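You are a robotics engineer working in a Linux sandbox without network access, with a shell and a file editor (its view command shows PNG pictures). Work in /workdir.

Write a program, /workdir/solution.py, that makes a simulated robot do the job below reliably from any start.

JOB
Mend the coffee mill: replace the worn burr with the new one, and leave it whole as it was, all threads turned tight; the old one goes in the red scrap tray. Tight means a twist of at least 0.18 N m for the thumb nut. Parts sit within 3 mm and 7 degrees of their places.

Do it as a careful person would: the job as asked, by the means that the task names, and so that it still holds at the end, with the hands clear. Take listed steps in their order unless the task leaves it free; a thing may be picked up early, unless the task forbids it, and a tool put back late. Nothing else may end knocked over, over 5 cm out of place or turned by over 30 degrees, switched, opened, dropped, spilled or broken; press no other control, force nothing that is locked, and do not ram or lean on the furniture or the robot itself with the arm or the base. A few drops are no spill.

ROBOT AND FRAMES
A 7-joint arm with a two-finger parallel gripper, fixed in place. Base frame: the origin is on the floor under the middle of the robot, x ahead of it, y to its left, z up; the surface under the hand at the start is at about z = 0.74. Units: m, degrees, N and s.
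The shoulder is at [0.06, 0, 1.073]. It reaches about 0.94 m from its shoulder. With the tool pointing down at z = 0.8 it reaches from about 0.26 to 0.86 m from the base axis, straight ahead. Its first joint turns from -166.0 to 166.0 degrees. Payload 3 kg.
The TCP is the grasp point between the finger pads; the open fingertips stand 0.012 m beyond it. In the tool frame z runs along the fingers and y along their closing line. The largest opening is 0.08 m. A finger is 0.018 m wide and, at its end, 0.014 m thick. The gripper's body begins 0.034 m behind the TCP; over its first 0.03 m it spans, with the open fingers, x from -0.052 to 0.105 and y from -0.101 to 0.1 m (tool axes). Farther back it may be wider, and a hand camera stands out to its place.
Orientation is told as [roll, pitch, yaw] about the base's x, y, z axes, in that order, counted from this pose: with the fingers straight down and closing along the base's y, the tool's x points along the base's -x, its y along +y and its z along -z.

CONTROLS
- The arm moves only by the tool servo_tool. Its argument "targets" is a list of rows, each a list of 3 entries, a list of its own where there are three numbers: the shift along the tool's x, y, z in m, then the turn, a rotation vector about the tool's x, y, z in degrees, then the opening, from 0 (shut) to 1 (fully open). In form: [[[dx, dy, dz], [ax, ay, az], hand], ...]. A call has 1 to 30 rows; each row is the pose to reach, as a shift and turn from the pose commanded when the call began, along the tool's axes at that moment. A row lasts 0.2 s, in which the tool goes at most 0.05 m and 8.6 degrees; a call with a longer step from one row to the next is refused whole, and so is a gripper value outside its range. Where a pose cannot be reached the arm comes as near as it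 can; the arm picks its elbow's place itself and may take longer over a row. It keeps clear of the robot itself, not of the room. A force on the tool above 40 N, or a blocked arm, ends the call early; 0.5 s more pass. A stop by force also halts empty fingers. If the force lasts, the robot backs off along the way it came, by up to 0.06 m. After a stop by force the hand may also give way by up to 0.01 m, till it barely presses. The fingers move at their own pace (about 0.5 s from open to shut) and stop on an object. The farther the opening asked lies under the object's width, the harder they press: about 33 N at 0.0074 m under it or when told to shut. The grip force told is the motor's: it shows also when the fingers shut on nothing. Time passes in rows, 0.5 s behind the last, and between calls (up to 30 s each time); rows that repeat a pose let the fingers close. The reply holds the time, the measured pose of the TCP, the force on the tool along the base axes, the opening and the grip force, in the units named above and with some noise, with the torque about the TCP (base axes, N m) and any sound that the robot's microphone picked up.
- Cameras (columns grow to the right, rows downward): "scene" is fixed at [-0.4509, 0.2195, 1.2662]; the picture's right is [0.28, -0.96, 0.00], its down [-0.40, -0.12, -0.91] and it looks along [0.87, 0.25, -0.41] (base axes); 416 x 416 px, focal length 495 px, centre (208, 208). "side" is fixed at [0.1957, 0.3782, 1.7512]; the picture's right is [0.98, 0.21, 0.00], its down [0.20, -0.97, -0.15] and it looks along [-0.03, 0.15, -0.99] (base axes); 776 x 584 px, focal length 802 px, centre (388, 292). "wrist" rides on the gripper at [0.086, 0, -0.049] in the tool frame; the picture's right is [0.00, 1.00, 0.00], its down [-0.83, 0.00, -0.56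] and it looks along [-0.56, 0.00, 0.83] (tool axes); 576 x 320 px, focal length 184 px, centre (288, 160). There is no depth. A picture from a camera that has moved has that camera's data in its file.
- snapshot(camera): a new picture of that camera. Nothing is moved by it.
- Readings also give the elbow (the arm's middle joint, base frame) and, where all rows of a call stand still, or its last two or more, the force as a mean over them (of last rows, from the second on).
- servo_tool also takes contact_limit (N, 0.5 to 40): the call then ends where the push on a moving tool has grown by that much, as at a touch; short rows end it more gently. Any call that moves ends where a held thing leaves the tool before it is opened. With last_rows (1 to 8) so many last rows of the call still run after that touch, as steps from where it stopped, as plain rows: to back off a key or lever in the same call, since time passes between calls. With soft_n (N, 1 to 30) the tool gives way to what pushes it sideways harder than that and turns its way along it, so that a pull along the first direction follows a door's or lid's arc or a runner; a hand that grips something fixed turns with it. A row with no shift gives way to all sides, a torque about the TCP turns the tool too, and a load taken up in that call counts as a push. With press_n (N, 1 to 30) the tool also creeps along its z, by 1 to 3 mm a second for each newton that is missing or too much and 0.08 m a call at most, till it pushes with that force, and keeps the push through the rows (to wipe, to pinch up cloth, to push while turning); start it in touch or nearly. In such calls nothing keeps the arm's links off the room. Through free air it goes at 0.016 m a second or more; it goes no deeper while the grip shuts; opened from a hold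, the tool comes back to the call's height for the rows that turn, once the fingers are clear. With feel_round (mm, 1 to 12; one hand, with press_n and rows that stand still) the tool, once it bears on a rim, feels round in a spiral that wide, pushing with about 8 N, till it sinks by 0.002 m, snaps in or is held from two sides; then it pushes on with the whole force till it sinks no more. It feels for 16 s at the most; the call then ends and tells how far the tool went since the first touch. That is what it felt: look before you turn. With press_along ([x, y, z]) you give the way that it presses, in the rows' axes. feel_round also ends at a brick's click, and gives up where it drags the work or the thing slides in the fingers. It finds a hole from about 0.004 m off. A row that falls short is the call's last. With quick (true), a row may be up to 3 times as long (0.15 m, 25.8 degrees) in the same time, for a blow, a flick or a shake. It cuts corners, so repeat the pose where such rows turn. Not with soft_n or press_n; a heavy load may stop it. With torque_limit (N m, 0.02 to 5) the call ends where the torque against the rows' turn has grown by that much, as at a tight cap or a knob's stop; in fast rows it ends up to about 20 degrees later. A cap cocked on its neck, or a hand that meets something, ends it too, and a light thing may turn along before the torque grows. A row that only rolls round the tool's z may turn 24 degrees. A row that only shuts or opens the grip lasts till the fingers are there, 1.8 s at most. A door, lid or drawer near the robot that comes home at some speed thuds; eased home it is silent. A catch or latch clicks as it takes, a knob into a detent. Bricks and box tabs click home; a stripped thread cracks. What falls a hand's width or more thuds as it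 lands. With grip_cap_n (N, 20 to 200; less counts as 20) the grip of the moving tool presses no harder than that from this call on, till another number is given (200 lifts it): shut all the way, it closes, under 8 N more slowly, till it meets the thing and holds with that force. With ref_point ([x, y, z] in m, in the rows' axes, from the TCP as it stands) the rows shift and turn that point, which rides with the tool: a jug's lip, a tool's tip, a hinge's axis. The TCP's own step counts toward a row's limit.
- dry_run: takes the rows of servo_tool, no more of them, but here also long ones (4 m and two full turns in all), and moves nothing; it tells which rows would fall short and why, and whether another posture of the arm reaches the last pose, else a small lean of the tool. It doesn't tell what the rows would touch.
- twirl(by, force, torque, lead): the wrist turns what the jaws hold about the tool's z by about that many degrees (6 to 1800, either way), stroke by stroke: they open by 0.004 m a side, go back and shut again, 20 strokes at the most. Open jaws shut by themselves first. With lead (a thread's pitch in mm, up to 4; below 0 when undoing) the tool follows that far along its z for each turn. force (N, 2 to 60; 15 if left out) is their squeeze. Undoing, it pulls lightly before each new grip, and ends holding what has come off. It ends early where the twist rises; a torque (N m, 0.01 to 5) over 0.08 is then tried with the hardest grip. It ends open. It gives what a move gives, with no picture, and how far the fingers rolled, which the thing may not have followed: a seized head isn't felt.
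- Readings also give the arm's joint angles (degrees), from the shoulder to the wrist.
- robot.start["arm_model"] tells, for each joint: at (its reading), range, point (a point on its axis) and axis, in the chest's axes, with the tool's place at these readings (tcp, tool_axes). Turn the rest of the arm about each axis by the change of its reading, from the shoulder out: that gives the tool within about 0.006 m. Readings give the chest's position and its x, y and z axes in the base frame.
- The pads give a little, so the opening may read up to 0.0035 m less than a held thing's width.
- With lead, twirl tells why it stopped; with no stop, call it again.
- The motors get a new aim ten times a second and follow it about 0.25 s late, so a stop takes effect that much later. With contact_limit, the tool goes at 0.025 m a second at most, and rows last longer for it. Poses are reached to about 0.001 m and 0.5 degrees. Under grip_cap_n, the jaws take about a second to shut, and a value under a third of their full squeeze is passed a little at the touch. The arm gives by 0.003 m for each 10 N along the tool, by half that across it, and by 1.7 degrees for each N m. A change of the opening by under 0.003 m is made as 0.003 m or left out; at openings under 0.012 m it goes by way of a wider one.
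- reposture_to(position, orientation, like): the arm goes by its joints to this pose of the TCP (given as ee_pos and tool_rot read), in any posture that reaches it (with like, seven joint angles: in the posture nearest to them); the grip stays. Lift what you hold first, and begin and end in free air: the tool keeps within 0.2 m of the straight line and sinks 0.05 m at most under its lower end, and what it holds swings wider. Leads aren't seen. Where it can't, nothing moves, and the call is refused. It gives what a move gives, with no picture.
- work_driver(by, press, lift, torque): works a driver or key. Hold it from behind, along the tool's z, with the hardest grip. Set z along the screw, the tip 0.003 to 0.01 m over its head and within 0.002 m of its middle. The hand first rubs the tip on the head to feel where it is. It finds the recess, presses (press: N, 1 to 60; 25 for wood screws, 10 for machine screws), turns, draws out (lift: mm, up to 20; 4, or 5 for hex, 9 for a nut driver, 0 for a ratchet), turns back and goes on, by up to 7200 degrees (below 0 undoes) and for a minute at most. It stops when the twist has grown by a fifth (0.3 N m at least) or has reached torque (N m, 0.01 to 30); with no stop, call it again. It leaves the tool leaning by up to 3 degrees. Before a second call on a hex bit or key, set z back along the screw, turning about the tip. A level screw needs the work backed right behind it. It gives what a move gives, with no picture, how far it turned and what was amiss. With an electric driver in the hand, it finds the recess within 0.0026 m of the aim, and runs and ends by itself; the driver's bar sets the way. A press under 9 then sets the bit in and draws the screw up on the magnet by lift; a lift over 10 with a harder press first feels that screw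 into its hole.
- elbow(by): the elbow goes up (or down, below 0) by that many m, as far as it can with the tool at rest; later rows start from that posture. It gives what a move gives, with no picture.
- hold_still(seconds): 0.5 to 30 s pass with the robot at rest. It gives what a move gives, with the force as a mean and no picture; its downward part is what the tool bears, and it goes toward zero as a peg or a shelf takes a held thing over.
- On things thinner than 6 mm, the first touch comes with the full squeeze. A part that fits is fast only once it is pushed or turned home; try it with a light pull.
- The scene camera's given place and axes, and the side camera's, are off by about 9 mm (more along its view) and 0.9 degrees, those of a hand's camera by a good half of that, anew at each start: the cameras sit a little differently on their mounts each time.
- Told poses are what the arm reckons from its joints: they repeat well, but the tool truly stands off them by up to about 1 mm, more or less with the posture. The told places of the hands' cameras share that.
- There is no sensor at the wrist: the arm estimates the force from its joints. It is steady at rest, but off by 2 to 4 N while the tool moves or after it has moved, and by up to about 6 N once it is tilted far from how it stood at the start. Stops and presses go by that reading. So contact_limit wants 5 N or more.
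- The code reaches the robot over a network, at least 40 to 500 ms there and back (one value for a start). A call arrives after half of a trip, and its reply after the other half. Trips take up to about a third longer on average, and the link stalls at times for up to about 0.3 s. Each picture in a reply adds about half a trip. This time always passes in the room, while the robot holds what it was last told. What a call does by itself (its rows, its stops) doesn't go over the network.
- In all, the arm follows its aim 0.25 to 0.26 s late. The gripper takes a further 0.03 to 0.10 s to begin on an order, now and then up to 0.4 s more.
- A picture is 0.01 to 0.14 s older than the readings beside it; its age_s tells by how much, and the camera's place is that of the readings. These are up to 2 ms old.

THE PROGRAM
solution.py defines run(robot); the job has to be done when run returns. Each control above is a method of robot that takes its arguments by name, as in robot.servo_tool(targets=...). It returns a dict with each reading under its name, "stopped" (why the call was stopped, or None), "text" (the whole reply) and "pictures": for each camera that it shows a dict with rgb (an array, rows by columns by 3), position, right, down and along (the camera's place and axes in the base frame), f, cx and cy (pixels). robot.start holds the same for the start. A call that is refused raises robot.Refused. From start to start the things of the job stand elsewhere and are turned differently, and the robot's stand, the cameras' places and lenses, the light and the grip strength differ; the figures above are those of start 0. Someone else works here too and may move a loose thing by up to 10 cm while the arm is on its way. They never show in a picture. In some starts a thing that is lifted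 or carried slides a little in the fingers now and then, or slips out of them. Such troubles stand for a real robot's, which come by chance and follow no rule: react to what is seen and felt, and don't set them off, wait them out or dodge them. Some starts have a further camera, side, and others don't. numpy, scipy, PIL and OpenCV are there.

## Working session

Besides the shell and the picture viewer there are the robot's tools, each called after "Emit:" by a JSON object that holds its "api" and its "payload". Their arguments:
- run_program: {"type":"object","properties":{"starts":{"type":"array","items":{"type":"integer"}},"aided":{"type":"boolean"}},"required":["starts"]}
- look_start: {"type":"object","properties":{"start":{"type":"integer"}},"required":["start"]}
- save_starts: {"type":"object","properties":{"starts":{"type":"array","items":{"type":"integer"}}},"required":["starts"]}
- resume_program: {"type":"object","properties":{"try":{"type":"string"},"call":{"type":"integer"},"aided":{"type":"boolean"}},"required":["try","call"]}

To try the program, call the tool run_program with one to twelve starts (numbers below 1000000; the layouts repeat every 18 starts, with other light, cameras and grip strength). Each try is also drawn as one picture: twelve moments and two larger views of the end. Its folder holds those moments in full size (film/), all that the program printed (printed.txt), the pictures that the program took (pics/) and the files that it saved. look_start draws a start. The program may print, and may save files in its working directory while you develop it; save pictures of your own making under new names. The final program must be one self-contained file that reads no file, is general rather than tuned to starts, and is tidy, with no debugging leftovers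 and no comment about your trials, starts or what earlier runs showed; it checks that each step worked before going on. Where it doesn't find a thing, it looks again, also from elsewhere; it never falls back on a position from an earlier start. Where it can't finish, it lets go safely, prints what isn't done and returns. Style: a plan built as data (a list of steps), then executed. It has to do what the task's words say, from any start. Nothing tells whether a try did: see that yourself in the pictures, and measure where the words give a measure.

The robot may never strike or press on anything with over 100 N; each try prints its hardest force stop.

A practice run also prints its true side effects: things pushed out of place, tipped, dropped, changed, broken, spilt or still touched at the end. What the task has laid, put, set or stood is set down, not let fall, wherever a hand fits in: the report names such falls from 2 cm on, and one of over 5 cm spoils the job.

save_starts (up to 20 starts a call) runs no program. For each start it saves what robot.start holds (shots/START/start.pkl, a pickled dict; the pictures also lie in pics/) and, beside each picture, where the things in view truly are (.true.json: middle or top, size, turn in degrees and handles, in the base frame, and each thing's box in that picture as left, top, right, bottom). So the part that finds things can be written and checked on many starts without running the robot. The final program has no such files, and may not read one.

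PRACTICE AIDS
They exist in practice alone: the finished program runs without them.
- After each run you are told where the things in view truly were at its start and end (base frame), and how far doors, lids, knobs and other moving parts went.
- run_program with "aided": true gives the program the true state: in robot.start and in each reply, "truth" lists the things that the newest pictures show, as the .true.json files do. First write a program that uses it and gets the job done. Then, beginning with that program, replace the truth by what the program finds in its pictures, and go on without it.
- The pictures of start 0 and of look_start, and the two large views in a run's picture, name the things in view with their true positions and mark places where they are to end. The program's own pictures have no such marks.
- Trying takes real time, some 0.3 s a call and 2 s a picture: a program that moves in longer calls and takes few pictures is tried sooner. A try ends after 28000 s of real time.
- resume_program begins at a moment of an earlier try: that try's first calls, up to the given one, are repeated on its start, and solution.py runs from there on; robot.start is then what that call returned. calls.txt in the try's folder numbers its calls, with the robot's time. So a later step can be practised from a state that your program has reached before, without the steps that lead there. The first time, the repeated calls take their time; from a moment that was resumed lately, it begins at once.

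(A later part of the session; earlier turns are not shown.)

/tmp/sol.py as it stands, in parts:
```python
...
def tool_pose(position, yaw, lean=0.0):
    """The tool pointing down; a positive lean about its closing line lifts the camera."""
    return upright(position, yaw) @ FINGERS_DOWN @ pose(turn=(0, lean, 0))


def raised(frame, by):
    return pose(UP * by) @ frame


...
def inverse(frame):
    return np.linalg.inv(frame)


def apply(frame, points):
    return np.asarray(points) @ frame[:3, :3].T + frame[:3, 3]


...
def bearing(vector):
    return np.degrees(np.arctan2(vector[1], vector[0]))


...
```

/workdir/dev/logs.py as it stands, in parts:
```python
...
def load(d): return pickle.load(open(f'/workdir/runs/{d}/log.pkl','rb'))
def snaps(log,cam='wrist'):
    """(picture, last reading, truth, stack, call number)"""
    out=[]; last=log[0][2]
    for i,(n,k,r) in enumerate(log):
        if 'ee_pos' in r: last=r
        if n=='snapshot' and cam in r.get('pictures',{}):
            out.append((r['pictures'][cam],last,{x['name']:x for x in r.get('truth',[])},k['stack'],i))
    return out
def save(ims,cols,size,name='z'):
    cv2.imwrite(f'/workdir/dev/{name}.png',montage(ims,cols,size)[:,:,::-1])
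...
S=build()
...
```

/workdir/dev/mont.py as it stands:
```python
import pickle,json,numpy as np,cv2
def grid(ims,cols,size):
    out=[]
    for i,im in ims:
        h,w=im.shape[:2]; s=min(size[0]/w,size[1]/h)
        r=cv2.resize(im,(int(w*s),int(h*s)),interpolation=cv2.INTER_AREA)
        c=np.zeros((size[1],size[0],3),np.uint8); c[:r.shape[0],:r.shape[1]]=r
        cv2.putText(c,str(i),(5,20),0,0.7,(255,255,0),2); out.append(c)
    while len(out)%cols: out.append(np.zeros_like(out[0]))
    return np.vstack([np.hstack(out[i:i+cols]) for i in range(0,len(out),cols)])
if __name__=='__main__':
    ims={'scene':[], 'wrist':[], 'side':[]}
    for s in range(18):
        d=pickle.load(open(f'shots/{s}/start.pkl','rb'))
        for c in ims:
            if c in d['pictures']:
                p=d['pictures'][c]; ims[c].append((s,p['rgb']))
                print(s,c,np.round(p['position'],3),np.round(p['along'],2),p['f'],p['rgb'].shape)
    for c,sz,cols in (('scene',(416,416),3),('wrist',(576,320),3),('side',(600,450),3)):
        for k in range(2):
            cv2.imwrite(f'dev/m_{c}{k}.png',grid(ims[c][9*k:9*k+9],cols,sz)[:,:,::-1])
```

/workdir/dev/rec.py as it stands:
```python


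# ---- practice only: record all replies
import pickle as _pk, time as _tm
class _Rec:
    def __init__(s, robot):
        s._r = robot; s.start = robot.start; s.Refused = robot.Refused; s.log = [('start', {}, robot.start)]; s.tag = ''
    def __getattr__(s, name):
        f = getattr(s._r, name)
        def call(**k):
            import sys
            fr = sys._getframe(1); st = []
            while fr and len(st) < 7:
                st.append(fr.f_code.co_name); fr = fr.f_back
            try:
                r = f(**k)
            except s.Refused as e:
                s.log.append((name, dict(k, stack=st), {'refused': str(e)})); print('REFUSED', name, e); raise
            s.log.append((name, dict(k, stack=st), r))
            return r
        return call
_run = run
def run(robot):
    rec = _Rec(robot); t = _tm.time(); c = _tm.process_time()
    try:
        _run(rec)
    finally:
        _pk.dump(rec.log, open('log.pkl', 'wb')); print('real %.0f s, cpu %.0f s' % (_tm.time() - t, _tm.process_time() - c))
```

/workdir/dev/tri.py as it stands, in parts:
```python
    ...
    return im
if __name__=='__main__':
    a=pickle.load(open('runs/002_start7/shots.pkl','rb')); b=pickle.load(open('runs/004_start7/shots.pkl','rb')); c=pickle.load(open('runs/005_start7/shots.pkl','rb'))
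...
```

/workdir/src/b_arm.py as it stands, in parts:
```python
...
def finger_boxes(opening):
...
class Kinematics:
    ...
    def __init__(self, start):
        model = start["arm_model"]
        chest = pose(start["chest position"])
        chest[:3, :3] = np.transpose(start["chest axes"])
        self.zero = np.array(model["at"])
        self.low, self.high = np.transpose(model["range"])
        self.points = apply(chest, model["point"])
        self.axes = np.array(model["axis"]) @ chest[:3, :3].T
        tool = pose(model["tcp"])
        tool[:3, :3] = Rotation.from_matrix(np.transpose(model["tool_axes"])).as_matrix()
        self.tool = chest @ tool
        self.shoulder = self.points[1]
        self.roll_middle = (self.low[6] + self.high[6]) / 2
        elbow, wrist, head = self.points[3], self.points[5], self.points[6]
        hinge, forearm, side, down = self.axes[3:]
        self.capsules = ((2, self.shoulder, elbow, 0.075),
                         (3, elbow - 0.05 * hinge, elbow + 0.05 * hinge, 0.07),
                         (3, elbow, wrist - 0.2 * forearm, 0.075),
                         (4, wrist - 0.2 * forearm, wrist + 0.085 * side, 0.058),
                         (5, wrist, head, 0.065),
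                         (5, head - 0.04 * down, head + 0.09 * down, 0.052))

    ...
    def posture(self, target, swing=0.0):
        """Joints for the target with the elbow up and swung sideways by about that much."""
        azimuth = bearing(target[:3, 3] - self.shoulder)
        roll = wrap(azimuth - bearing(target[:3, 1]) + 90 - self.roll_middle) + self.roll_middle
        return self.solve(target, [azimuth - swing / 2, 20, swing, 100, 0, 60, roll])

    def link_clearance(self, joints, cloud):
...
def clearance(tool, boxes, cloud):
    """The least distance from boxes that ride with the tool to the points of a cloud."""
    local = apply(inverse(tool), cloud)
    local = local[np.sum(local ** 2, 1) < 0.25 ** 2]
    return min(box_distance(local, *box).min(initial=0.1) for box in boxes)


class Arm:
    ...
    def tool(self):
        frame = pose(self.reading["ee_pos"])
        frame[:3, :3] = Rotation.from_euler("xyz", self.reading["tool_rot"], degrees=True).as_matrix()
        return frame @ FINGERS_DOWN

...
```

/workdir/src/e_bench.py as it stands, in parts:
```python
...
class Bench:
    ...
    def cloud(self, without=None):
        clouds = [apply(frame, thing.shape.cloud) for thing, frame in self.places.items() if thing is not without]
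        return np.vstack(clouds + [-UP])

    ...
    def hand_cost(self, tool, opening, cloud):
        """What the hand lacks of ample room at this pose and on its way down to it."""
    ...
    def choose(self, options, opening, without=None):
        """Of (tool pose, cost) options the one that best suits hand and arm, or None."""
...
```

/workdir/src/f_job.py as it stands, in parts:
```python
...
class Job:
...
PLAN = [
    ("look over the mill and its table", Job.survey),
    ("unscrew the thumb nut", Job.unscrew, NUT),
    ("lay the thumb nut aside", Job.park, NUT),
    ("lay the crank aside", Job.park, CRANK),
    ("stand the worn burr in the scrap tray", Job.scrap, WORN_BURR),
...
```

Emit:
{"api": "run_program", "payload": {"starts": [3,7,10,12], "aided": true}}

```text
start 3: the program ran to its end; ended at 193 s after 104 calls; force stops 0; side effects: none; picture: runs/010_start3/film.png
truly, at the start (base frame, m): new burr middle [0.554, -0.684, 0.762], turned -97.0 degrees; mill crank middle [0.575, -0.557, 0.882], turned -75.0 degrees; thumb nut middle [0.566, -0.523, 0.89], turned -135.0 degrees; worn burr middle [0.566, -0.523, 0.844], turned -135.0 degrees; scrap top [0.407, -0.519, 0.744], turned -47.0 degrees
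truly, at the end (base frame, m): new burr middle [0.554, -0.684, 0.762], turned -97.0 degrees; mill crank middle [0.575, -0.557, 0.882], turned -75.0 degrees; thumb nut middle [0.676, -0.379, 0.747], turned 165.0 degrees; worn burr middle [0.566, -0.523, 0.844], turned -135.0 degrees; scrap top [0.407, -0.519, 0.744], turned -47.0 degrees; tower ring middle [0.792, -0.191, 0.75], turned -135.0 degrees; tower ring middle [0.916, -0.315, 0.75], turned -135.0 degrees; red scrap tray middle [0.407, -0.519, 0.75], turned -47.0 degrees; fermenting jar leaflet middle [0.782, -0.711, 0.873], turned 45.0 degrees; amber coffee chamber middle [0.937, -0.138, 0.773], turned -135.0 degrees; drip funnel middle [0.87, -0.071, 0.748], turned -135.0 degrees; small carafe middle [1.011, -0.212, 0.776], turned -135.0 degrees
look over the mill and its table 0.0
  spot mill [(0.7, 0.5649, -0.5287), (0.33, 0.5523, -0.5163)]
  mill [ 0.5666 -0.5234  0.7398] 0.7496784704606623
  spot leaflet stand [(0.86, 0.7801, -0.7118), (0.47, 0.8407, -0.6515)]
  spot scrap tray [(0.8, 0.4089, -0.5158), (0.34, 0.4255, -0.531)]
  spot new burr [(0.54, 0.5536, -0.6839), (0.25, 0.5144, -0.5674)]
unscrew the thumb nut 42.2
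  rise thumb nut -0.44 0.71
  rise thumb nut 0.03 0.73
  rise thumb nut 0.84 0.73
  rise thumb nut 1.79 0.73
  rise thumb nut 2.32 0.74
  rise thumb nut 3.19 0.74
  rise thumb nut 3.92 0.76
  rise thumb nut 4.27 0.75
  rise thumb nut 5.05 0.74
  rise thumb nut 5.82 0.74
  rise thumb nut 6.76 0.73
  hold thumb nut [0.63 0.62] [-0.1 -0.2 -0.4] [-0.  -2.1  0. ]
lay the thumb nut aside 176.8
  place thumb nut 0.0 0 [ 0.675 -0.379  0.753]
  hold thumb nut [0.79 0.69] [ 0.1 -0.1  0.9] [ 0.1  2.9 -0. ]
  short -0.0
lay the crank aside 192.1
Stopped: Failed('the hand cannot get at the crank') None
real 377 s, cpu 40 s

start 7: the program ran to its end; ended at 190 s after 105 calls; force stops 0; side effects: none; picture: runs/010_start7/film.png
truly, at the start (base frame, m): new burr middle [0.201, 0.712, 0.762], turned 84.0 degrees; mill crank middle [0.15, 0.562, 0.882], turned -30.0 degrees; thumb nut middle [0.12, 0.58, 0.89], turned -90.0 degrees; worn burr middle [0.12, 0.58, 0.844], turned -90.0 degrees; scrap top [0.063, 0.442, 0.744], turned -36.0 degrees; red scrap tray middle [0.063, 0.442, 0.75], turned -36.0 degrees
truly, at the end (base frame, m): new burr middle [0.201, 0.712, 0.762], turned 84.0 degrees; mill crank middle [0.151, 0.562, 0.881], turned -30.0 degrees; thumb nut middle [0.017, 0.728, 0.747], turned 160.0 degrees; worn burr middle [0.12, 0.58, 0.844], turned -90.0 degrees; scrap top [0.063, 0.442, 0.744], turned -36.0 degrees; tower ring middle [0.045, 0.975, 0.75], turned -90.0 degrees; red scrap tray middle [0.063, 0.442, 0.75], turned -36.0 degrees; tower ring middle [0.22, 0.975, 0.75], turned -90.0 degrees; fermenting jar leaflet middle [0.406, 0.6, 0.873], turned 90.0 degrees
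look over the mill and its table 0.0
  spot mill [(0.47, 0.1165, 0.5812), (0.23, 0.1482, 0.5813)]
  mill [0.1205 0.5798 0.7401] 0.7332074920995467
  spot leaflet stand [(0.71, 0.4049, 0.5989), (0.43, 0.4048, 0.5156)]
  spot scrap tray [(0.77, 0.0648, 0.4415), (0.57, 0.0842, 0.429)]
  spot new burr [(0.41, 0.201, 0.7117), (0.25, 0.1209, 0.5115)]
unscrew the thumb nut 41.1
  rise thumb nut -0.58 0.68
  rise thumb nut 0.15 0.71
  rise thumb nut 1.17 0.69
  rise thumb nut 1.73 0.66
  rise thumb nut 2.22 0.68
  rise thumb nut 2.98 0.69
  rise thumb nut 3.7 0.72
  rise thumb nut 4.15 0.68
  rise thumb nut 4.97 0.66
  rise thumb nut 5.7 0.7
  rise thumb nut 6.31 0.67
  hold thumb nut [0.8  0.77] [ 0.1 -0.1 -1.1] [ 0.  -1.1  0. ]
lay the thumb nut aside 172.5
  place thumb nut 0.0001 0 [0.017 0.728 0.754]
  hold thumb nut [0.7  0.69] [ 0.2 -0.3  0.5] [ 0.1  1.2 -0. ]
  short -0.1
lay the crank aside 189.5
Stopped: Failed('the hand cannot get at the crank') None
real 372 s, cpu 42 s

start 10: the program ran to its end; ended at 204 s after 107 calls; force stops 0; side effects: none; picture: runs/010_start10/film.png
truly, at the start (base frame, m): new burr middle [0.611, 0.309, 0.762], turned -77.0 degrees; mill crank middle [0.612, 0.4, 0.882], turned -120.0 degrees; thumb nut middle [0.63, 0.43, 0.89], turned -180.0 degrees; worn burr middle [0.63, 0.43, 0.844], turned 180.0 degrees; scrap top [0.48, 0.515, 0.744], turned 91.0 degrees; rubber seal middle [0.595, -0.205, 0.758], turned 180.0 degrees; fermenting jar leaflet middle [0.65, 0.144, 0.873], turned 0.0 degrees; seal rest middle [0.595, -0.205, 0.748], turned -180.0 degrees
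truly, at the end (base frame, m): new burr middle [0.611, 0.309, 0.762], turned -77.0 degrees; mill crank middle [0.612, 0.399, 0.881], turned -120.0 degrees; thumb nut middle [0.458, 0.37, 0.747], turned 39.0 degrees; worn burr middle [0.63, 0.43, 0.844], turned -180.0 degrees; scrap top [0.48, 0.515, 0.744], turned 91.0 degrees; red scrap tray middle [0.48, 0.515, 0.75], turned 91.0 degrees; fermenting jar leaflet middle [0.65, 0.144, 0.873], turned 0.0 degrees
look over the mill and its table 0.0
  spot mill [(0.51, 0.6377, 0.4322), (0.29, 0.636, 0.4178)]
  mill [0.6292 0.4303 0.7399] 0.6648894342591114
  spot leaflet stand [(0.66, 0.651, 0.1463), (0.44, 0.5935, 0.1457)]
  spot scrap tray [(0.76, 0.4799, 0.5142), (0.42, 0.4796, 0.4922)]
  spot new burr [(0.65, 0.6109, 0.3102), (0.21, 0.5607, 0.4374)]
unscrew the thumb nut 44.1
  rise thumb nut -0.37 0.64
  rise thumb nut 0.31 0.71
  rise thumb nut 0.95 0.72
  rise thumb nut 1.78 0.71
  rise thumb nut 2.39 0.7
  rise thumb nut 3.17 0.72
  rise thumb nut 3.78 0.73
  rise thumb nut 4.63 0.75
  rise thumb nut 5.14 0.69
  rise thumb nut 6.01 0.7
  rise thumb nut 6.53 0.72
  hold thumb nut [0.67 0.67] [-0.2 -0.1 -0.7] [ 0.  -0.2  0. ]
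lay the thumb nut aside 184.7
  place thumb nut 0.0055 0 [0.457 0.37  0.754]
  hold thumb nut [0.73 0.75] [0.2 0.1 1.1] [ 0.  2. -0.]
  short -0.5
lay the crank aside 202.9
Stopped: Failed('the hand cannot get at the crank') None
real 387 s, cpu 39 s

start 12: the program ran to its end; ended at 189 s after 105 calls; force stops 0; side effects: none; picture: runs/010_start12/film.png
truly, at the start (base frame, m): new burr middle [0.758, -0.088, 0.762], turned -154.0 degrees; mill crank middle [0.7, 0.012, 0.882], turned -30.0 degrees; thumb nut middle [0.67, 0.03, 0.89], turned -90.0 degrees; worn burr middle [0.67, 0.03, 0.844], turned -90.0 degrees; scrap top [0.656, -0.134, 0.744], turned -2.0 degrees; red scrap tray middle [0.656, -0.134, 0.75], turned -2.0 degrees
truly, at the end (base frame, m): new burr middle [0.758, -0.088, 0.762], turned -154.0 degrees; mill crank middle [0.7, 0.012, 0.882], turned -30.0 degrees; thumb nut middle [0.562, 0.171, 0.747], turned -119.0 degrees; worn burr middle [0.67, 0.03, 0.844], turned -90.0 degrees; scrap top [0.656, -0.134, 0.744], turned -2.0 degrees; tower ring middle [0.595, 0.425, 0.75], turned -90.0 degrees; red scrap tray middle [0.656, -0.134, 0.75], turned -2.0 degrees; tower ring middle [0.77, 0.425, 0.75], turned -90.0 degrees; drip funnel middle [0.565, 0.565, 0.748], turned -90.0 degrees; amber coffee chamber middle [0.66, 0.565, 0.773], turned -90.0 degrees; fermenting jar leaflet middle [0.956, 0.05, 0.873], turned 90.0 degrees
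look over the mill and its table 0.0
  spot mill [(0.66, 0.6732, 0.0333), (0.37, 0.6561, 0.0309)]
  mill [0.6696 0.0292 0.7401] 0.7456448650077929
  spot leaflet stand [(0.92, 0.9527, 0.0481), (0.51, 0.9534, -0.0352)]
  spot scrap tray [(0.77, 0.6549, -0.132), (0.36, 0.6607, -0.1204)]
  spot new burr [(0.42, 0.7571, -0.0882), (0.23, 0.4666, 0.0528)]
unscrew the thumb nut 42.0
  rise thumb nut -0.55 0.65
  rise thumb nut 0.3 0.66
  rise thumb nut 0.76 0.67
  rise thumb nut 1.58 0.71
  rise thumb nut 2.34 0.7
  rise thumb nut 3.08 0.72
  rise thumb nut 3.54 0.69
  rise thumb nut 4.25 0.71
  rise thumb nut 5.03 0.75
  rise thumb nut 5.69 0.71
  rise thumb nut 6.31 0.71
  hold thumb nut [0.63 0.62] [-1.6 -0.1 -0.5] [ 0.  -2.2  0. ]
lay the thumb nut aside 172.8
  place thumb nut 0.0 0 [0.562 0.173 0.754]
  hold thumb nut [0.82 0.8 ] [-0.9 -0.1  1.3] [ 0.1  3.3 -0. ]
  short -1.1
lay the crank aside 187.6
Stopped: Failed('the hand cannot get at the crank') None
real 370 s, cpu 37 s
```

```bash
cd /workdir; cat > dev/replay.py <<'E'
"""Replays a logged run against the present source, while the calls are of the same kind."""
from logs import *
class Done(Exception): pass
class Fake:
    class Refused(Exception): pass
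    def __init__(s,log): s.log=log; s.start=log[0][2]; s.i=0
    def __getattr__(s,name):
        def call(**k):
            s.i+=1
            if s.i>=len(s.log) or s.log[s.i][0]!=name: raise Done(f'{s.i} {name}')
            return s.log[s.i][2]
        return call
def replay(run,upto=99):
    robot=Fake(load(run)); job=S.Job(robot)
    try:
        for w,a,*args in S.PLAN[:upto]:
            print(w); a(job,*args)
    except (Done,S.Failed,S.Slipped) as e: print('END',repr(e))
    return job
if __name__=='__main__': job=replay(sys.argv[1])
E
cat > dev/t13.py <<'E'
from replay import *
job=replay('010_start7'); b=job.bench
fr=job.places[S.CRANK]; print(np.round(fr,3))
for yaw in S.bearing(fr[:3,0])+np.array([0,180]):
    t=S.tool_pose(fr[:3,3]+S.UP*.0145,yaw); cl=b.cloud(S.CRANK)
    print(b.hand_cost(t,.0435,cl),S.clearance(t,S.HAND_BOXES,cl),S.clearance(t,S.finger_boxes(.0435),cl),b.kinematics.posture(t))
E
python3 dev/t13.py | tail -8; cat runs/010_start7/calls.txt | sed -n 22,40p | cut -c1-150
```

```text
END Failed('the hand cannot get at the crank')
[[ 0.867  0.498  0.     0.12 ]
 [-0.498  0.867  0.     0.58 ]
 [ 0.     0.     1.     0.867]
 [ 0.     0.     0.     1.   ]]
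0.0035000000000055057 0.021499999999994496 0.012013056449944636 None
0.0035000000000055057 0.021499999999994496 0.012013056449944636 [ 8.40518826e+01  2.12394138e+01  0.00000000e+00  1.20272298e+02
 -8.65991480e-04  3.84946774e+01 -6.61149519e+01]
22 33.4 s reposture_to
23 33.5 s snapshot
24 36.9 s servo_tool
25 37.9 s servo_tool
26 40.2 s servo_tool
27 41.1 s servo_tool
28 70.1 s servo_tool
29 71.3 s servo_tool
30 73.0 s servo_tool
31 73.1 s snapshot
32 74.4 s servo_tool
33 77.2 s servo_tool
34 78.7 s servo_tool
35 81.5 s servo_tool
36 82.7 s servo_tool
37 82.7 s snapshot
38 84.0 s servo_tool
39 86.8 s servo_tool
40 87.9 s servo_tool
```

```bash
cd /workdir; cat >> dev/t13.py <<'E'
K=b.kinematics
for by in (0,.06,.12):
    q=K.posture(S.raised(t,by)); print(by,q, None if q is None else K.link_clearance(q,cl))
print(K.low,K.high)
print(b.choose([(t,0)],.0435,S.CRANK))
E
python3 dev/t13.py | tail -8
```

```text
0 [ 8.40518826e+01  2.12394138e+01  0.00000000e+00  1.20272298e+02
 -8.65991480e-04  3.84946774e+01 -6.61149519e+01] -0.04803272550434045
0.06 [ 8.40520526e+01  1.50863153e+01  0.00000000e+00  1.19052506e+02
  1.27143616e-04  4.58682910e+01 -6.61158197e+01] 0.004639120807769827
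0.12 [ 8.40522171e+01  1.01133587e+01  0.00000000e+00  1.16240844e+02
  8.83596392e-04  5.36504932e+01 -6.61164918e+01] 0.0645617886537305
[-164.  -99. -164.    6. -164.  -33. -209.] [164.  99. 164. 174. 164. 179. 119.]
None
```

```bash
cd /workdir; cat >> dev/t13.py <<'E'
print(np.round(S.apply(S.inverse(K.tool),K.points),3)); print(np.round(K.axes@K.tool[:3,:3],2))
print(load('010_start7')[0][2]['arm_model'])
E
python3 dev/t13.py | tail -15; cat dev/armvis.py
```

```text
[[ 0.004 -0.478  0.083]
 [ 0.004 -0.478  0.083]
 [ 0.052 -0.556 -0.22 ]
 [ 0.048 -0.477 -0.241]
 [ 0.011 -0.087 -0.207]
 [ 0.011 -0.087 -0.207]
 [ 0.     0.    -0.1  ]]
[[ 0.    0.   -1.  ]
 [ 0.85  0.52  0.  ]
 [ 0.15 -0.25 -0.96]
 [ 0.99  0.08  0.14]
 [-0.12  0.95  0.29]
 [ 0.99  0.13  0.  ]
 [ 0.    0.    1.  ]]
{'at': [58.62, -16.95, 27.59, 122.25, 8.12, 73.02, 82.81], 'range': [[-164.0, 164.0], [-99.0, 99.0], [-164.0, 164.0], [6.0, 174.0], [-164.0, 164.0], [-33.0, 179.0], [-209.0, 119.0]], 'point': [[0.06, 0.0, 0.0], [0.06, 0.0, 0.0], [0.012, -0.0787, 0.3023], [0.0158, 0.0009, 0.3236], [0.0533, 0.3904, 0.2896], [0.0533, 0.3904, 0.2896], [0.0643, 0.4778, 0.1827]], 'axis': [[0.0, 0.0, 1.0], [-0.8538, 0.5207, 0.0], [-0.1518, -0.2489, 0.9566], [-0.9873, 0.0832, -0.135], [0.1199, 0.9489, -0.2918], [-0.9921, 0.1253, 0.0], [0.0, 0.0003, -1.0]], 'slides': [False, False, False, False, False, False, False], 'tcp': [0.0643, 0.4778, 0.0827], 'tool_axes': [[-1.0, 0.0002, 0.0], [0.0002, 1.0, 0.0003], [0.0, 0.0003, -1.0]]}
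import pickle,json,numpy as np,cv2,sys
sys.path.insert(0,'dev')
from mont import grid
from ortho import proj
from base import rot_of
def box(p,im,O,R,lo,hi,col,k):
    C=np.array([[x,y,z] for x in (lo[0],hi[0]) for y in (lo[1],hi[1]) for z in (lo[2],hi[2])])
    u=(proj(p,C@R.T+O)+.5)*k
    for i in range(8):
        for b in (1,2,4):
            if not i&b: cv2.line(im,tuple(u[i].astype(int)),tuple(u[i|b].astype(int)),col,1)
ims=[]
sh=pickle.load(open('runs/002_start7/shots.pkl','rb'))
items=[]
for s,c in ((12,'side'),(13,'side'),(4,'side'),(8,'scene'),(7,'scene')):
    d=pickle.load(open(f'shots/{s}/start.pkl','rb')); items.append((s,d['pictures'][c],d['ee_pos'],d['tool_rot']))
items.append(('r',sh[7],sh[7]['ee_pos'],sh[7]['tool_rot']))
for s,p,O,rpy in items:
    k=3; im=cv2.resize(p['rgb'],None,fx=k,fy=k,interpolation=cv2.INTER_CUBIC); R=rot_of(rpy); O=np.array(O)
    box(p,im,O,R,(-.032,-.104,-.125),(.032,.104,-.036),(255,0,0),k)
    box(p,im,O,R,(.066,-.018,-.08),(.108,.018,-.034),(0,255,0),k)
    box(p,im,O,R,(-.01,-.06,-.036),(.01,.06,.012),(0,0,255),k)
    u=proj(p,O+R@[0,0,-.07])*k; w=int(0.17*p['f']*k/np.linalg.norm(O-p['position']))
    ims.append((s,cv2.getRectSubPix(im,(2*w,2*w),tuple(map(float,u)))))
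cv2.imwrite('dev/z.png',grid(ims,3,(600,600))[:,:,::-1])
```

```bash
cd /workdir; python3 - <<'E'
s=open('src/b_arm.py').read()
s=s.replace("""        elbow, wrist, head = self.points[3], self.points[5], self.points[6]
        hinge, forearm, side, down = self.axes[3:]
""","""        elbow, wrist = self.points[3], self.points[5]
        hinge, forearm, side, down = self.axes[3:]
        head = self.points[6] + down * ((wrist - self.points[6]) @ down)
""").replace("head + 0.09 * down, 0.052","head + 0.05 * down, 0.052")
open('src/b_arm.py','w').write(s)
E
python3 dev/replay.py 010_start10 | tail -4; cat src/*.py dev/rec.py > solution.py
```

```text
look over the mill and its table
  spot mill [(0.51, 0.6377, 0.4322), (0.29, 0.636, 0.4178)]
END Done('18 snapshot')
```

Emit:
{"api": "run_program", "payload": {"starts": [3,10,14,16], "aided": true}}

```text
start 3: the program ran to its end; ended at 789 s after 513 calls; force stops 0; side effects: none; picture: runs/011_start3/film.png
truly, at the start (base frame, m): new burr middle [0.554, -0.684, 0.762], turned -97.0 degrees; mill crank middle [0.575, -0.557, 0.882], turned -75.0 degrees; thumb nut middle [0.566, -0.523, 0.89], turned -135.0 degrees; worn burr middle [0.566, -0.523, 0.844], turned -135.0 degrees; scrap top [0.407, -0.519, 0.744], turned -47.0 degrees
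truly, at the end (base frame, m): new burr middle [0.566, -0.523, 0.844], turned 120.0 degrees; mill crank middle [0.572, -0.557, 0.882], turned -79.0 degrees; thumb nut middle [0.566, -0.523, 0.89], turned 174.0 degrees; worn burr middle [0.408, -0.515, 0.766], turned 125.0 degrees; scrap top [0.407, -0.519, 0.744], turned -47.0 degrees; red scrap tray middle [0.407, -0.519, 0.75], turned -47.0 degrees; fermenting jar leaflet middle [0.782, -0.711, 0.873], turned 45.0 degrees
 [ 0.   0.5 -0. ]
  short 15.5
  felt 0.5
  hold new burr [0.27 0.34] [-1.8 -0.1  4.9] [ 0.1  9.  -0. ]
  place new burr 0.0155 0 [ 0.56  -0.521  0.871]
  hold new burr [0.27 0.45] [-3.5  0.  -1.2] [-0.3 -7.3  0. ]
  short 45.8
  felt -4.8
  hold new burr [0.45 0.41] [ 3.6 -0.1 -2.6] [ 0.2 -0.7  0. ]
put the crank on 312.9
  grasp crank 0.0 0 0
  spot crank [(0.74, 0.5511, -0.3454), (0.39, 0.5557, -0.3373)]
  hold crank [0.71 0.7 ] [-1.7 -0.2  1.6] [0.2 2.9 0.1]
  place crank 0.0022 0 [ 0.566 -0.521  0.883]
  hold crank [0.73 0.74] [-0.9  0.2  0. ] [-0.2 -1.4  1.3]
  short 18.9
  felt -1.6
  hold crank [0.53 0.33] [ 0.9 -0.1 -0.6] [-0.   1.8  0. ]
put the thumb nut on 354.6
  grasp thumb nut 0.0 0 0
  spot thumb nut [(0.83, 0.6752, -0.3795), (0.24, 0.6834, -0.3798)]
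  hold thumb nut [0.8  0.71] [ 0.2 -0.3  0.3] [ 0.1  0.7 -0. ]
  place thumb nut 0.0 0 [ 0.566 -0.524  0.905]
  hold thumb nut [0.74 0.72] [-0.4 -0.2  0.4] [ 0.1 -0.4  0. ]
  short 2.1
  felt -0.5
  hold thumb nut [0.62 0.6 ] [ 0.1 -0.1 -0.7] [ 0.2 -0.7  0. ]
run the thumb nut down 397.1
  rise thumb nut 7.96 0.75
   tw -0.12 2.1
  rise thumb nut 7.0 0.75
   tw -0.07 0.3
  rise thumb nut 6.33 0.73
   tw -0.02 1.8
  rise thumb nut 5.77 0.76
   tw -0.08 2.2
  rise thumb nut 5.12 0.76
   tw 0.03 1.4
  rise thumb nut 4.26 0.7
   tw -0.08 0.8
  rise thumb nut 3.83 0.76
   tw -0.13 0.4
  rise thumb nut 2.88 0.71
   tw -0.08 1.7
  rise thumb nut 2.35 0.77
   tw -0.09 1.7
  rise thumb nut 1.68 0.75
   tw -0.09 1.5
  rise thumb nut 1.24 0.71
   tw -0.16 1.9
  rise thumb nut 0.36 0.75
   tw -0.05 0.2
tighten the thumb nut 523.7
  rise thumb nut 0.33 0.74
   t -0.07   t 0.03   t 0.39   T 0.18   t 0.23   T 0.08   t 0.32   T 0.11   t 0.43   T 0.19   t 0.34   T 0.09   t 0.17   t 0.0   t 0.09   t 0.05   t 0.23   T 0.07   t 0.4   T 0.19   t 0.21   T 0.07   t 0.35   T 0.12   t 0.32   T 0.03   t 0.13   t 0.22   T -0.01   t 0.03   t 0.06   t 0.49   T 0.26   t 0.22   T 0.09   t 0.04   t 0.02   t -0.05   t -0.12   t 0.04   t 0.29   T 0.04   t 0.48   T 0.2   t 0.27   T 0.19   t 0.35   T 0.08   t -0.19   t 0.09   t -0.07   t -0.08   t 0.3   T 0.06   t 0.2   T 0.05   t 0.17   t 0.19   T -0.05   t 0.0   t 0.1   t -0.04   t -0.12   t 0.38   T 0.14   t 0.32   T 0.11   t 0.46   T 0.17   t 0.25   T 0.06   t 0.19   T -0.12   t 0.04  rise thumb nut 0.16 0.72
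   t 0.26   T 0.11   t 0.36   T 0.22   t 0.3   T 0.06   t 0.18   t 0.01   t 0.31   T 0.22   t 0.6   T 0.35  idle -0.14 0.03
inspect the mill 784.6
real 1465 s, cpu 71 s

start 10: the program ran to its end; ended at 227 s after 119 calls; force stops 0; side effects: none; picture: runs/011_start10/film.png
truly, at the start (base frame, m): new burr middle [0.611, 0.309, 0.762], turned -77.0 degrees; mill crank middle [0.612, 0.4, 0.882], turned -120.0 degrees; thumb nut middle [0.63, 0.43, 0.89], turned -180.0 degrees; worn burr middle [0.63, 0.43, 0.844], turned 180.0 degrees; scrap top [0.48, 0.515, 0.744], turned 91.0 degrees; rubber seal middle [0.595, -0.205, 0.758], turned 180.0 degrees; fermenting jar leaflet middle [0.65, 0.144, 0.873], turned 0.0 degrees; seal rest middle [0.595, -0.205, 0.748], turned -180.0 degrees
truly, at the end (base frame, m): new burr middle [0.611, 0.309, 0.762], turned -77.0 degrees; mill crank middle [0.526, 0.352, 0.755], turned 89.0 degrees; thumb nut middle [0.456, 0.37, 0.747], turned 38.0 degrees; worn burr middle [0.63, 0.43, 0.844], turned -180.0 degrees; scrap top [0.48, 0.515, 0.744], turned 91.0 degrees; red scrap tray middle [0.48, 0.515, 0.75], turned 91.0 degrees; fermenting jar leaflet middle [0.65, 0.144, 0.873], turned 0.0 degrees
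look over the mill and its table 0.0
  spot mill [(0.5, 0.6378, 0.4321), (0.29, 0.6569, 0.4257)]
  mill [0.6292 0.4303 0.7398] 0.6805469480620929
  spot leaflet stand [(0.65, 0.6508, 0.1462), (0.45, 0.5931, 0.1457)]
  spot scrap tray [(0.78, 0.4795, 0.5143), (0.42, 0.4787, 0.494)]
  spot new burr [(0.7, 0.6106, 0.3096), (0.18, 0.5607, 0.4381)]
unscrew the thumb nut 39.2
  rise thumb nut -0.47 0.66
  rise thumb nut 0.18 0.71
  rise thumb nut 1.18 0.71
  rise thumb nut 1.67 0.7
  rise thumb nut 2.39 0.72
  rise thumb nut 2.99 0.71
  rise thumb nut 3.56 0.68
  rise thumb nut 4.55 0.75
  rise thumb nut 5.01 0.67
  rise thumb nut 5.87 0.71
  rise thumb nut 6.64 0.73
  hold thumb nut [0.7  0.69] [-0.5 -0.1 -0.7] [-0.  -0.4 -0. ]
lay the thumb nut aside 175.0
  place thumb nut 0.0055 0 [0.456 0.37  0.753]
  hold thumb nut [0.73 0.74] [-0.4 -0.1  1.1] [ 0.2  0.3 -0. ]
  short -1.1
lay the crank aside 192.4
  grasp crank 0.0035 0 0
  rise crank 0.22 0.77
  hold crank [0.5  0.59] [-15.1   0.2   6.5] [ 0.1 10.1  0.2]
  place crank 0.0486 -30 [0.525 0.329 0.763]
  hold crank [0.46 0.71] [15.5 -0.8 -6.4] [ 0.2 -7.3 -0.2]
  short -0.4
stand the worn burr in the scrap tray 223.7
  grasp worn burr 0.02 0 0
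Stopped: Failed('there is no clear way for the arm') None
real 409 s, cpu 43 s

start 14: the program ran to its end; ended at 175 s after 98 calls; force stops 0; side effects: none; picture: runs/011_start14/film.png
truly, at the start (base frame, m): new burr middle [0.3, 0.525, 0.762], turned -76.0 degrees; mill crank middle [0.486, 0.575, 0.882], turned 15.0 degrees; thumb nut middle [0.453, 0.566, 0.89], turned -45.0 degrees; worn burr middle [0.453, 0.566, 0.844], turned -45.0 degrees; scrap top [0.583, 0.465, 0.744], turned -32.0 degrees
truly, at the end (base frame, m): new burr middle [0.3, 0.525, 0.762], turned -76.0 degrees; mill crank middle [0.487, 0.575, 0.881], turned 15.0 degrees; thumb nut middle [0.393, 0.659, 0.754], turned 14.0 degrees; worn burr middle [0.453, 0.566, 0.844], turned -45.0 degrees; scrap top [0.583, 0.465, 0.744], turned -32.0 degrees; red scrap tray middle [0.583, 0.465, 0.75], turned -32.0 degrees; fermenting jar leaflet middle [0.641, 0.782, 0.873], turned 135.0 degrees; tower ring middle [0.12, 0.792, 0.75], turned -45.0 degrees; tower ring middle [0.244, 0.916, 0.75], turned -45.0 degrees
look over the mill and its table 0.0
  spot mill [(0.66, 0.4562, 0.5681), (0.35, 0.4683, 0.5793)]
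  mill [0.4531 0.5653 0.7399] 0.737674585485979
  spot leaflet stand [(0.85, 0.641, 0.7781), (0.5, 0.5836, 0.8362)]
  spot scrap tray [(0.79, 0.5805, 0.466), (0.45, 0.5662, 0.4558)]
  spot new burr [(0.57, 0.2992, 0.5242), (0.26, 0.6641, 0.6427)]
unscrew the thumb nut 37.0
  rise thumb nut -0.04 0.6
  rise thumb nut 0.45 0.64
  rise thumb nut 1.44 0.61
  rise thumb nut 2.02 0.63
  rise thumb nut 2.68 0.64
  rise thumb nut 3.37 0.61
  rise thumb nut 3.92 0.68
  rise thumb nut 4.65 0.66
  rise thumb nut 5.43 0.68
  rise thumb nut 6.11 0.69
  rise thumb nut 6.8 0.67
  hold thumb nut [0.63 0.62] [-0.5  0.1 -0.2] [-0.1 -2.4 -0. ]
lay the thumb nut aside 168.2
  place thumb nut 0.0 0 [0.309 0.673 0.755]
Stopped: Slipped() the held thing left the tool; the commanded pose is now the measured one
real 311 s, cpu 33 s

start 16: the program ran to its end; ended at 630 s after 403 calls; force stops 0; side effects: none; picture: runs/011_start16/film.png
truly, at the start (base frame, m): new burr middle [0.383, 0.554, 0.762], turned -108.0 degrees; mill crank middle [0.486, 0.645, 0.882], turned 15.0 degrees; thumb nut middle [0.453, 0.636, 0.89], turned -45.0 degrees; worn burr middle [0.453, 0.636, 0.844], turned -45.0 degrees; scrap top [0.566, 0.592, 0.748], turned 40.0 degrees
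truly, at the end (base frame, m): new burr middle [0.452, 0.636, 0.844], turned 10.0 degrees; mill crank middle [0.486, 0.644, 0.882], turned 13.0 degrees; thumb nut middle [0.453, 0.636, 0.89], turned 140.0 degrees; worn burr middle [0.577, 0.584, 0.769], turned 40.0 degrees; scrap top [0.566, 0.592, 0.748], turned 39.0 degrees; red scrap tray middle [0.566, 0.591, 0.754], turned 39.0 degrees; fermenting jar leaflet middle [0.641, 0.853, 0.873], turned 135.0 degrees
w burr 0.018 0 20
  spot new burr [(0.43, 0.383, 0.5544), (0.15, 0.3732, 0.5408)]
  hold new burr [0.4  0.39] [ 0.7 -0.1 -1. ] [ 0.  -1.1  0. ]
  place new burr 0.0184 0 [0.452 0.637 0.867]
  hold new burr [0.5  0.48] [-0.3  0.   0.6] [0.  0.2 0. ]
  short 70.1
  felt 0.5
  hold new burr [0.28 0.31] [-5.6 -0.1  3. ] [ 0.2 -2.3  0. ]
put the crank on 275.8
  grasp crank 0.0 0 0
  spot crank [(0.45, 0.4941, 0.4591), (0.38, 0.5739, 0.5449)]
  hold crank [0.33 0.52] [-6.5 -0.1  4.2] [ 0.  -3.   1.2]
  place crank 0.0 0 [0.449 0.635 0.886]
  hold crank [0.73 0.52] [ 1.   0.1 -1. ] [0.1 3.3 0.4]
  short 23.7
  felt -3.2
  hold crank [0.58 0.46] [ 0.4  0.1 -0.7] [ 0.1  1.1 -0. ]
  place crank 0.0012 0 [0.449 0.635 0.884]
  hold crank [0.67 0.56] [ 0.6 -0.1 -0.1] [-0.  -0.4 -0.4]
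  short 23.6
  felt -2.4
  hold crank [0.51 0.45] [-0.3  0.1  0.1] [0.1 1.1 0.4]
put the thumb nut on 322.5
  grasp thumb nut 0.0 0 0
  spot thumb nut [(0.74, 0.284, 0.6892), (0.05, 0.2986, 0.6839)]
  hold thumb nut [0.75 0.77] [-1.   0.   1.6] [ 0.   1.7 -0. ]
  place thumb nut 0.0 0 [0.453 0.636 0.906]
  hold thumb nut [0.81 0.78] [-1.7  0.2  0.2] [-0.1 -0.7 -0. ]
  short 2.2
  felt -1.1
  hold thumb nut [0.75 0.74] [ 1.   0.1 -0.5] [-0.1  1.2  0. ]
run the thumb nut down 351.8
  rise thumb nut 8.61 0.62
   tw -0.03 -0.4
  rise thumb nut 7.55 0.52
   tw -0.16 0.2
  rise thumb nut 6.9 0.49
   tw -0.13 1.4
  rise thumb nut 6.15 0.54
   tw -0.1 -0.3
  rise thumb nut 5.55 0.57
   tw -0.08 -0.1
  rise thumb nut 4.62 0.46
   tw -0.16 0.0
  rise thumb nut 4.06 0.49
   tw -0.04 -0.2
  rise thumb nut 3.31 0.56
   tw -0.18 -0.3
  rise thumb nut 2.66 0.56
   tw -0.06 0.6
  rise thumb nut 1.97 0.49
   tw -0.01 0.1
  rise thumb nut 1.44 0.52
   tw -0.1 3.3
  rise thumb nut 0.72 0.52
   tw -0.16 2.3
  rise thumb nut 0.79 0.52
   tw -0.1 1.4
  rise thumb nut 0.73 0.52
   tw -0.03 1.5
  rise thumb nut 0.78 0.55
   tw 0.0 1.8
  rise thumb nut 0.64 0.57
   tw -0.06 0.9
  rise thumb nut 0.48 0.6
   tw -0.05 2.5
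tighten the thumb nut 526.5
  rise thumb nut 0.52 0.59
   t -0.02   t 0.1   t 0.16   t 0.04   t 0.08   t 0.04   t 0.08   t -0.26   t -0.3   t 0.16   t 0.32   T 0.19   t 0.22   T 0.1   t 0.2   T 0.07   t 0.16   t -0.0   t 0.08   t 0.14   t 0.32   T 0.15   t 0.34   T 0.25   t 0.18   t 0.12   t 0.1   t 0.08   t -0.16   t -0.13   t 0.3   T 0.14   t 0.32   T 0.18   t 0.24   T 0.17   t 0.15   t 0.16   t -0.04   t -0.2   t 0.1   t 0.44   T 0.31  idle 0.01 0.03
inspect the mill 627.0
real 1145 s, cpu 63 s
```

```bash
cd /workdir; cat > dev/t14.py <<'E'
from logs import *
for run in ('011_start3','011_start16'):
    log=load(run); print(run); n=0
    for i,(name,k,r) in enumerate(log):
        st=k.get('stack',[])
        if 'tighten' in st:
            if name=='snapshot':
                T={x['name']:x for x in r['truth']}; print('\n',i,'snap nut',T['thumb nut']['yaw'],'crank',T['mill crank']['yaw']); continue
            n+=1
            if n>120: continue
            if name=='hold_still': print(' %.2f'%r['ft_torque'][2],end='')
            else: print('\n',i,st[1],'yaw %.1f g %.0f w %.4f fz %.1f T %.2f |'%(r['tool_rot'][2],r['gripper_force'],r['grip_width'],r['ft_force'][2],r['ft_torque'][2]),end='')
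E
python3 dev/t14.py
```

```text
011_start3

 274 set_fingers yaw -101.0 g 0 w 0.0393 fz 0.4 T -0.05 |
 275 roll yaw 87.1 g 0 w 0.0393 fz 0.4 T -0.13 |
 276 line yaw 99.1 g 0 w 0.0393 fz 0.1 T -0.06 |
 277 snap nut -166.0 crank -75.0

 278 roll yaw 95.0 g 0 w 0.0393 fz 1.0 T 0.03 | 0.03 0.03 0.03 0.02 0.03
 284 set_fingers yaw 95.0 g 45 w 0.0248 fz 1.0 T -0.02 |
 285 roll yaw 91.3 g 45 w 0.0246 fz 0.9 T -0.04 |
 286 roll yaw 87.7 g 45 w 0.0246 fz 1.9 T 0.06 |
 287 roll yaw 83.7 g 46 w 0.0246 fz 1.3 T 0.42 | 0.34 0.23 0.02 0.08 0.16
 293 roll yaw 79.8 g 46 w 0.0248 fz 0.3 T 0.26 | 0.10 -0.02 0.15 0.05 0.08
 299 roll yaw 75.9 g 44 w 0.0248 fz 2.5 T 0.35 | 0.11 0.09 0.10 0.10 0.07
 305 roll yaw 72.0 g 45 w 0.0250 fz 0.0 T 0.46 | 0.23 0.17 0.18 0.07 0.22
 311 roll yaw 67.9 g 45 w 0.0252 fz 0.4 T 0.37 | 0.09 0.06 0.05 0.06 0.07
 317 roll yaw 63.7 g 45 w 0.0252 fz -0.1 T 0.20 |
 318 roll yaw 59.6 g 45 w 0.0252 fz 0.9 T 0.03 |
 319 roll yaw 55.3 g 45 w 0.0250 fz 0.7 T 0.12 |
 320 roll yaw 51.3 g 44 w 0.0248 fz 0.1 T 0.08 |
 321 roll yaw 47.8 g 45 w 0.0246 fz 0.2 T 0.26 | 0.09 0.07 0.06 0.11 0.02
 327 roll yaw 43.9 g 45 w 0.0248 fz 0.8 T 0.43 | 0.22 0.18 0.16 0.17 0.15
 333 roll yaw 39.7 g 45 w 0.0250 fz 0.9 T 0.24 | 0.14 0.06 0.05 0.07 0.05
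 339 roll yaw 35.9 g 45 w 0.0252 fz 1.7 T 0.38 | 0.15 0.11 0.10 0.08 0.06
 345 roll yaw 31.5 g 45 w 0.0252 fz 1.2 T 0.35 | 0.20 -0.05 -0.05 -0.05 -0.05
 351 roll yaw 27.3 g 45 w 0.0252 fz 2.2 T 0.16 |
 352 roll yaw 23.2 g 46 w 0.0250 fz 0.5 T 0.25 | 0.12 -0.07 -0.08 -0.09 -0.04
 358 roll yaw 19.0 g 46 w 0.0248 fz 0.5 T 0.06 |
 359 roll yaw 15.8 g 45 w 0.0246 fz -0.4 T 0.09 |
 360 roll yaw 12.2 g 45 w 0.0248 fz 0.9 T 0.52 | 0.24 0.36 0.17 0.32 0.10
 366 roll yaw 7.8 g 45 w 0.0250 fz -0.2 T 0.25 | 0.13 0.16 0.11 0.12 -0.06
 372 roll yaw 3.8 g 44 w 0.0252 fz 0.5 T 0.07 |
 373 roll yaw -0.6 g 45 w 0.0252 fz 0.2 T 0.05 |
 374 roll yaw -4.6 g 45 w 0.0252 fz 0.1 T -0.02 |
 375 roll yaw -8.7 g 45 w 0.0250 fz 0.6 T -0.09 |
 376 roll yaw -13.0 g 45 w 0.0248 fz 1.1 T 0.07 |
 377 roll yaw -16.5 g 45 w 0.0246 fz 0.5 T 0.32 | 0.10 0.03 -0.05 0.06 -0.05
 383 roll yaw -19.9 g 45 w 0.0248 fz 0.1 T 0.51 | 0.23 0.22 0.09 0.07 0.22
 389 roll yaw -24.2 g 45 w 0.0250 fz 0.2 T 0.30 | 0.37 0.00 0.30 -0.01 0.32
 462 snap nut 175.0 crank -79.0
011_start16

 303 set_fingers yaw 3.2 g 0 w 0.0393 fz -0.4 T -0.05 |
 304 roll yaw -167.2 g 0 w 0.0393 fz -0.3 T -0.11 |
 305 line yaw -156.8 g 0 w 0.0393 fz -0.4 T -0.04 |
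 306 snap nut 148.0 crank 15.0

 307 roll yaw -160.6 g 0 w 0.0393 fz 0.1 T 0.02 | 0.02 0.02 0.01 0.01 0.01
 313 set_fingers yaw -160.7 g 43 w 0.0250 fz 0.6 T -0.07 |
 314 roll yaw -164.7 g 44 w 0.0248 fz 0.3 T -0.01 |
 315 roll yaw -168.4 g 43 w 0.0248 fz -0.6 T 0.12 |
 316 roll yaw -171.9 g 43 w 0.0248 fz 1.0 T 0.18 |
 317 roll yaw -176.3 g 43 w 0.0250 fz 1.7 T 0.06 |
 318 roll yaw 179.6 g 43 w 0.0252 fz -1.2 T 0.10 |
 319 roll yaw 175.8 g 43 w 0.0252 fz -1.0 T 0.06 |
 320 roll yaw 171.5 g 44 w 0.0252 fz 0.0 T 0.09 |
 321 roll yaw 167.4 g 43 w 0.0250 fz 0.3 T -0.25 |
 322 roll yaw 163.2 g 43 w 0.0248 fz -1.1 T -0.28 |
 323 roll yaw 159.9 g 43 w 0.0248 fz -0.4 T 0.18 |
 324 roll yaw 156.2 g 43 w 0.0248 fz 0.6 T 0.33 | 0.22 0.21 0.20 0.13 0.14
 330 roll yaw 151.7 g 44 w 0.0250 fz 1.8 T 0.23 | 0.10 0.10 0.09 0.08 0.09
 336 roll yaw 147.5 g 43 w 0.0252 fz -0.4 T 0.22 | 0.09 0.09 0.03 0.03 0.02
 342 roll yaw 143.6 g 43 w 0.0252 fz 1.3 T 0.17 |
 343 roll yaw 139.6 g 43 w 0.0252 fz 1.7 T 0.01 |
 344 roll yaw 135.4 g 43 w 0.0250 fz -1.8 T 0.10 |
 345 roll yaw 131.3 g 44 w 0.0248 fz -0.5 T 0.15 |
 346 roll yaw 127.7 g 43 w 0.0248 fz 1.2 T 0.33 | 0.19 0.11 0.15 0.15 0.06
 352 roll yaw 124.2 g 43 w 0.0248 fz -1.5 T 0.35 | 0.24 0.25 0.23 0.26 0.26
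 358 roll yaw 120.0 g 43 w 0.0250 fz 0.4 T 0.19 |
 359 roll yaw 115.8 g 43 w 0.0252 fz -0.3 T 0.13 |
 360 roll yaw 111.7 g 43 w 0.0252 fz 1.6 T 0.11 |
 361 roll yaw 107.4 g 43 w 0.0252 fz -0.7 T 0.09 |
 362 roll yaw 103.6 g 43 w 0.0250 fz 0.3 T -0.15 |
 363 roll yaw 99.4 g 44 w 0.0248 fz -0.1 T -0.12 |
 364 roll yaw 96.0 g 43 w 0.0248 fz 0.0 T 0.32 | 0.09 0.26 0.04 0.14 0.09
 370 roll yaw 92.1 g 42 w 0.0248 fz -0.2 T 0.34 | 0.23 0.12 0.06 0.17 0.24
 376 roll yaw 88.1 g 43 w 0.0250 fz -0.8 T 0.25 | 0.12 0.12 0.14 0.23 0.22
 382 roll yaw 83.9 g 43 w 0.0252 fz -0.3 T 0.16 |
 383 roll yaw 79.7 g 43 w 0.0252 fz 0.6 T 0.17 |
 384 roll yaw 75.5 g 43 w 0.0252 fz -0.9 T -0.03 |
 385 roll yaw 71.2 g 43 w 0.0248 fz -0.8 T -0.19 |
 386 roll yaw 67.3 g 43 w 0.0248 fz 1.2 T 0.12 |
 387 roll yaw 63.8 g 43 w 0.0248 fz -0.6 T 0.46 | 0.26 0.34 0.29 0.33 0.28
 393 set_fingers yaw 63.4 g 0 w 0.0397 fz 0.1 T 0.03 | 0.03 0.03 0.03 0.04 0.03
 399 set_fingers yaw 63.4 g 0 w 0.0466 fz 0.0 T 0.04 |
 400 line yaw 63.4 g 0 w 0.0466 fz -1.6 T -0.26 |
```

```bash
cd /workdir; cat > dev/t15.py <<'E'
from logs import *
log=load('011_start14')
for i,(name,k,r) in list(enumerate(log))[-8:]:
    print(i,name,k['stack'][:3],r.get('clock'),r.get('ee_pos'),r.get('grip_width'),r.get('stopped'),r.get('text','')[-200:] if name!='snapshot' else [x for x in r['truth'] if x['name']=='thumb nut'])
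sn=snaps(log)
save([(i,np.asarray(s[0]['rgb'])) for i,s in enumerate(sn[-2:])],2,(1000,556))
E
python3 dev/t15.py
```

```text
91 servo_tool ['rows', 'set_fingers', 'grip'] 162.7 [0.4529, 0.5656, 0.9046] 0.0248 None 4.5]
elbow: [0.1991, 0.2051, 1.2858]
joints allow a turn about the tool's z of: [90.0, -290.0]
chest position: [-0.0002, -0.0002, 1.073]
chest axes: [[1.0, 0.0, 0.0], [0.0, 1.0, 0.0], [0.0, 0.0, 1.0]]
92 servo_tool ['rows', 'roll', 'turn_nut'] 165.5 [0.4526, 0.5654, 0.9052] 0.0248 None 
elbow: [0.265, 0.16, 1.2699]
joints allow a turn about the tool's z of: [290.0, -90.0]
chest position: [-0.0003, -0.0002, 1.073]
chest axes: [[1.0, 0.0, 0.0001], [0.0, 1.0, 0.0], [-0.0001, 0.0, 1.0]]
93 servo_tool ['rows', 'line', 'unscrew'] 166.9 [0.4532, 0.5651, 0.9103] 0.0248 None 130.4]
elbow: [0.2639, 0.159, 1.273]
joints allow a turn about the tool's z of: [290.0, -90.0]
chest position: [-0.0002, -0.0002, 1.073]
chest axes: [[1.0, 0.0, 0.0], [0.0, 1.0, 0.0], [0.0, 0.0, 1.0]]
94 servo_tool ['rows', 'line', 'take_up'] 168.2 [0.4532, 0.5652, 0.9315] 0.0248 None 130.9]
elbow: [0.2591, 0.1551, 1.28]
joints allow a turn about the tool's z of: [270.0, -90.0]
chest position: [-0.0002, -0.0002, 1.073]
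chest axes: [[1.0, 0.0, 0.0], [0.0, 1.0, 0.0], [0.0, 0.0, 1.0]]
95 snapshot ['look', 'measure_hold', 'take_up'] None None None None [{'name': 'thumb nut', 'centre': [0.453, 0.565, 0.924], 'size': [0.026, 0.026, 0.015], 'yaw': -3.0, 'tilt': 0, 'foot_top_z': [0.917, 0.932]}]
96 reposture_to ['swing', 'go', 'carry'] 172.9 [0.4535, 0.5648, 0.961] 0.0248 None 37.3
joint angles: [26.6, 35.8, 35.4, 90.9, -23.0, 60.8, -131.7]
elbow: [0.2529, 0.15, 1.2899]
chest position: [-0.0002, -0.0002, 1.073]
chest axes: [[1.0, 0.0, 0.0], [0.0, 1.0, 0.0], [0.0, 0.0, 1.0]]
97 reposture_to ['swing', 'go', 'carry'] 175.3 [0.376, 0.6277, 0.9496] 0.0 the held thing left the tool; the commanded pose is now the measured one n: [-0.0004, -0.0001, 1.073]
chest axes: [[1.0, 0.0001, 0.0001], [-0.0001, 1.0, 0.0], [-0.0001, 0.0, 1.0]]
heard: thud
stopped: the held thing left the tool; the commanded pose is now the measured one
98 snapshot ['look', 'run', 'run'] None None None None [{'name': 'thumb nut', 'centre': [0.392, 0.656, 0.755], 'size': [0.026, 0.026, 0.015], 'yaw': 20.0, 'tilt': 90, 'foot_top_z': [0.738, 0.773]}]
```

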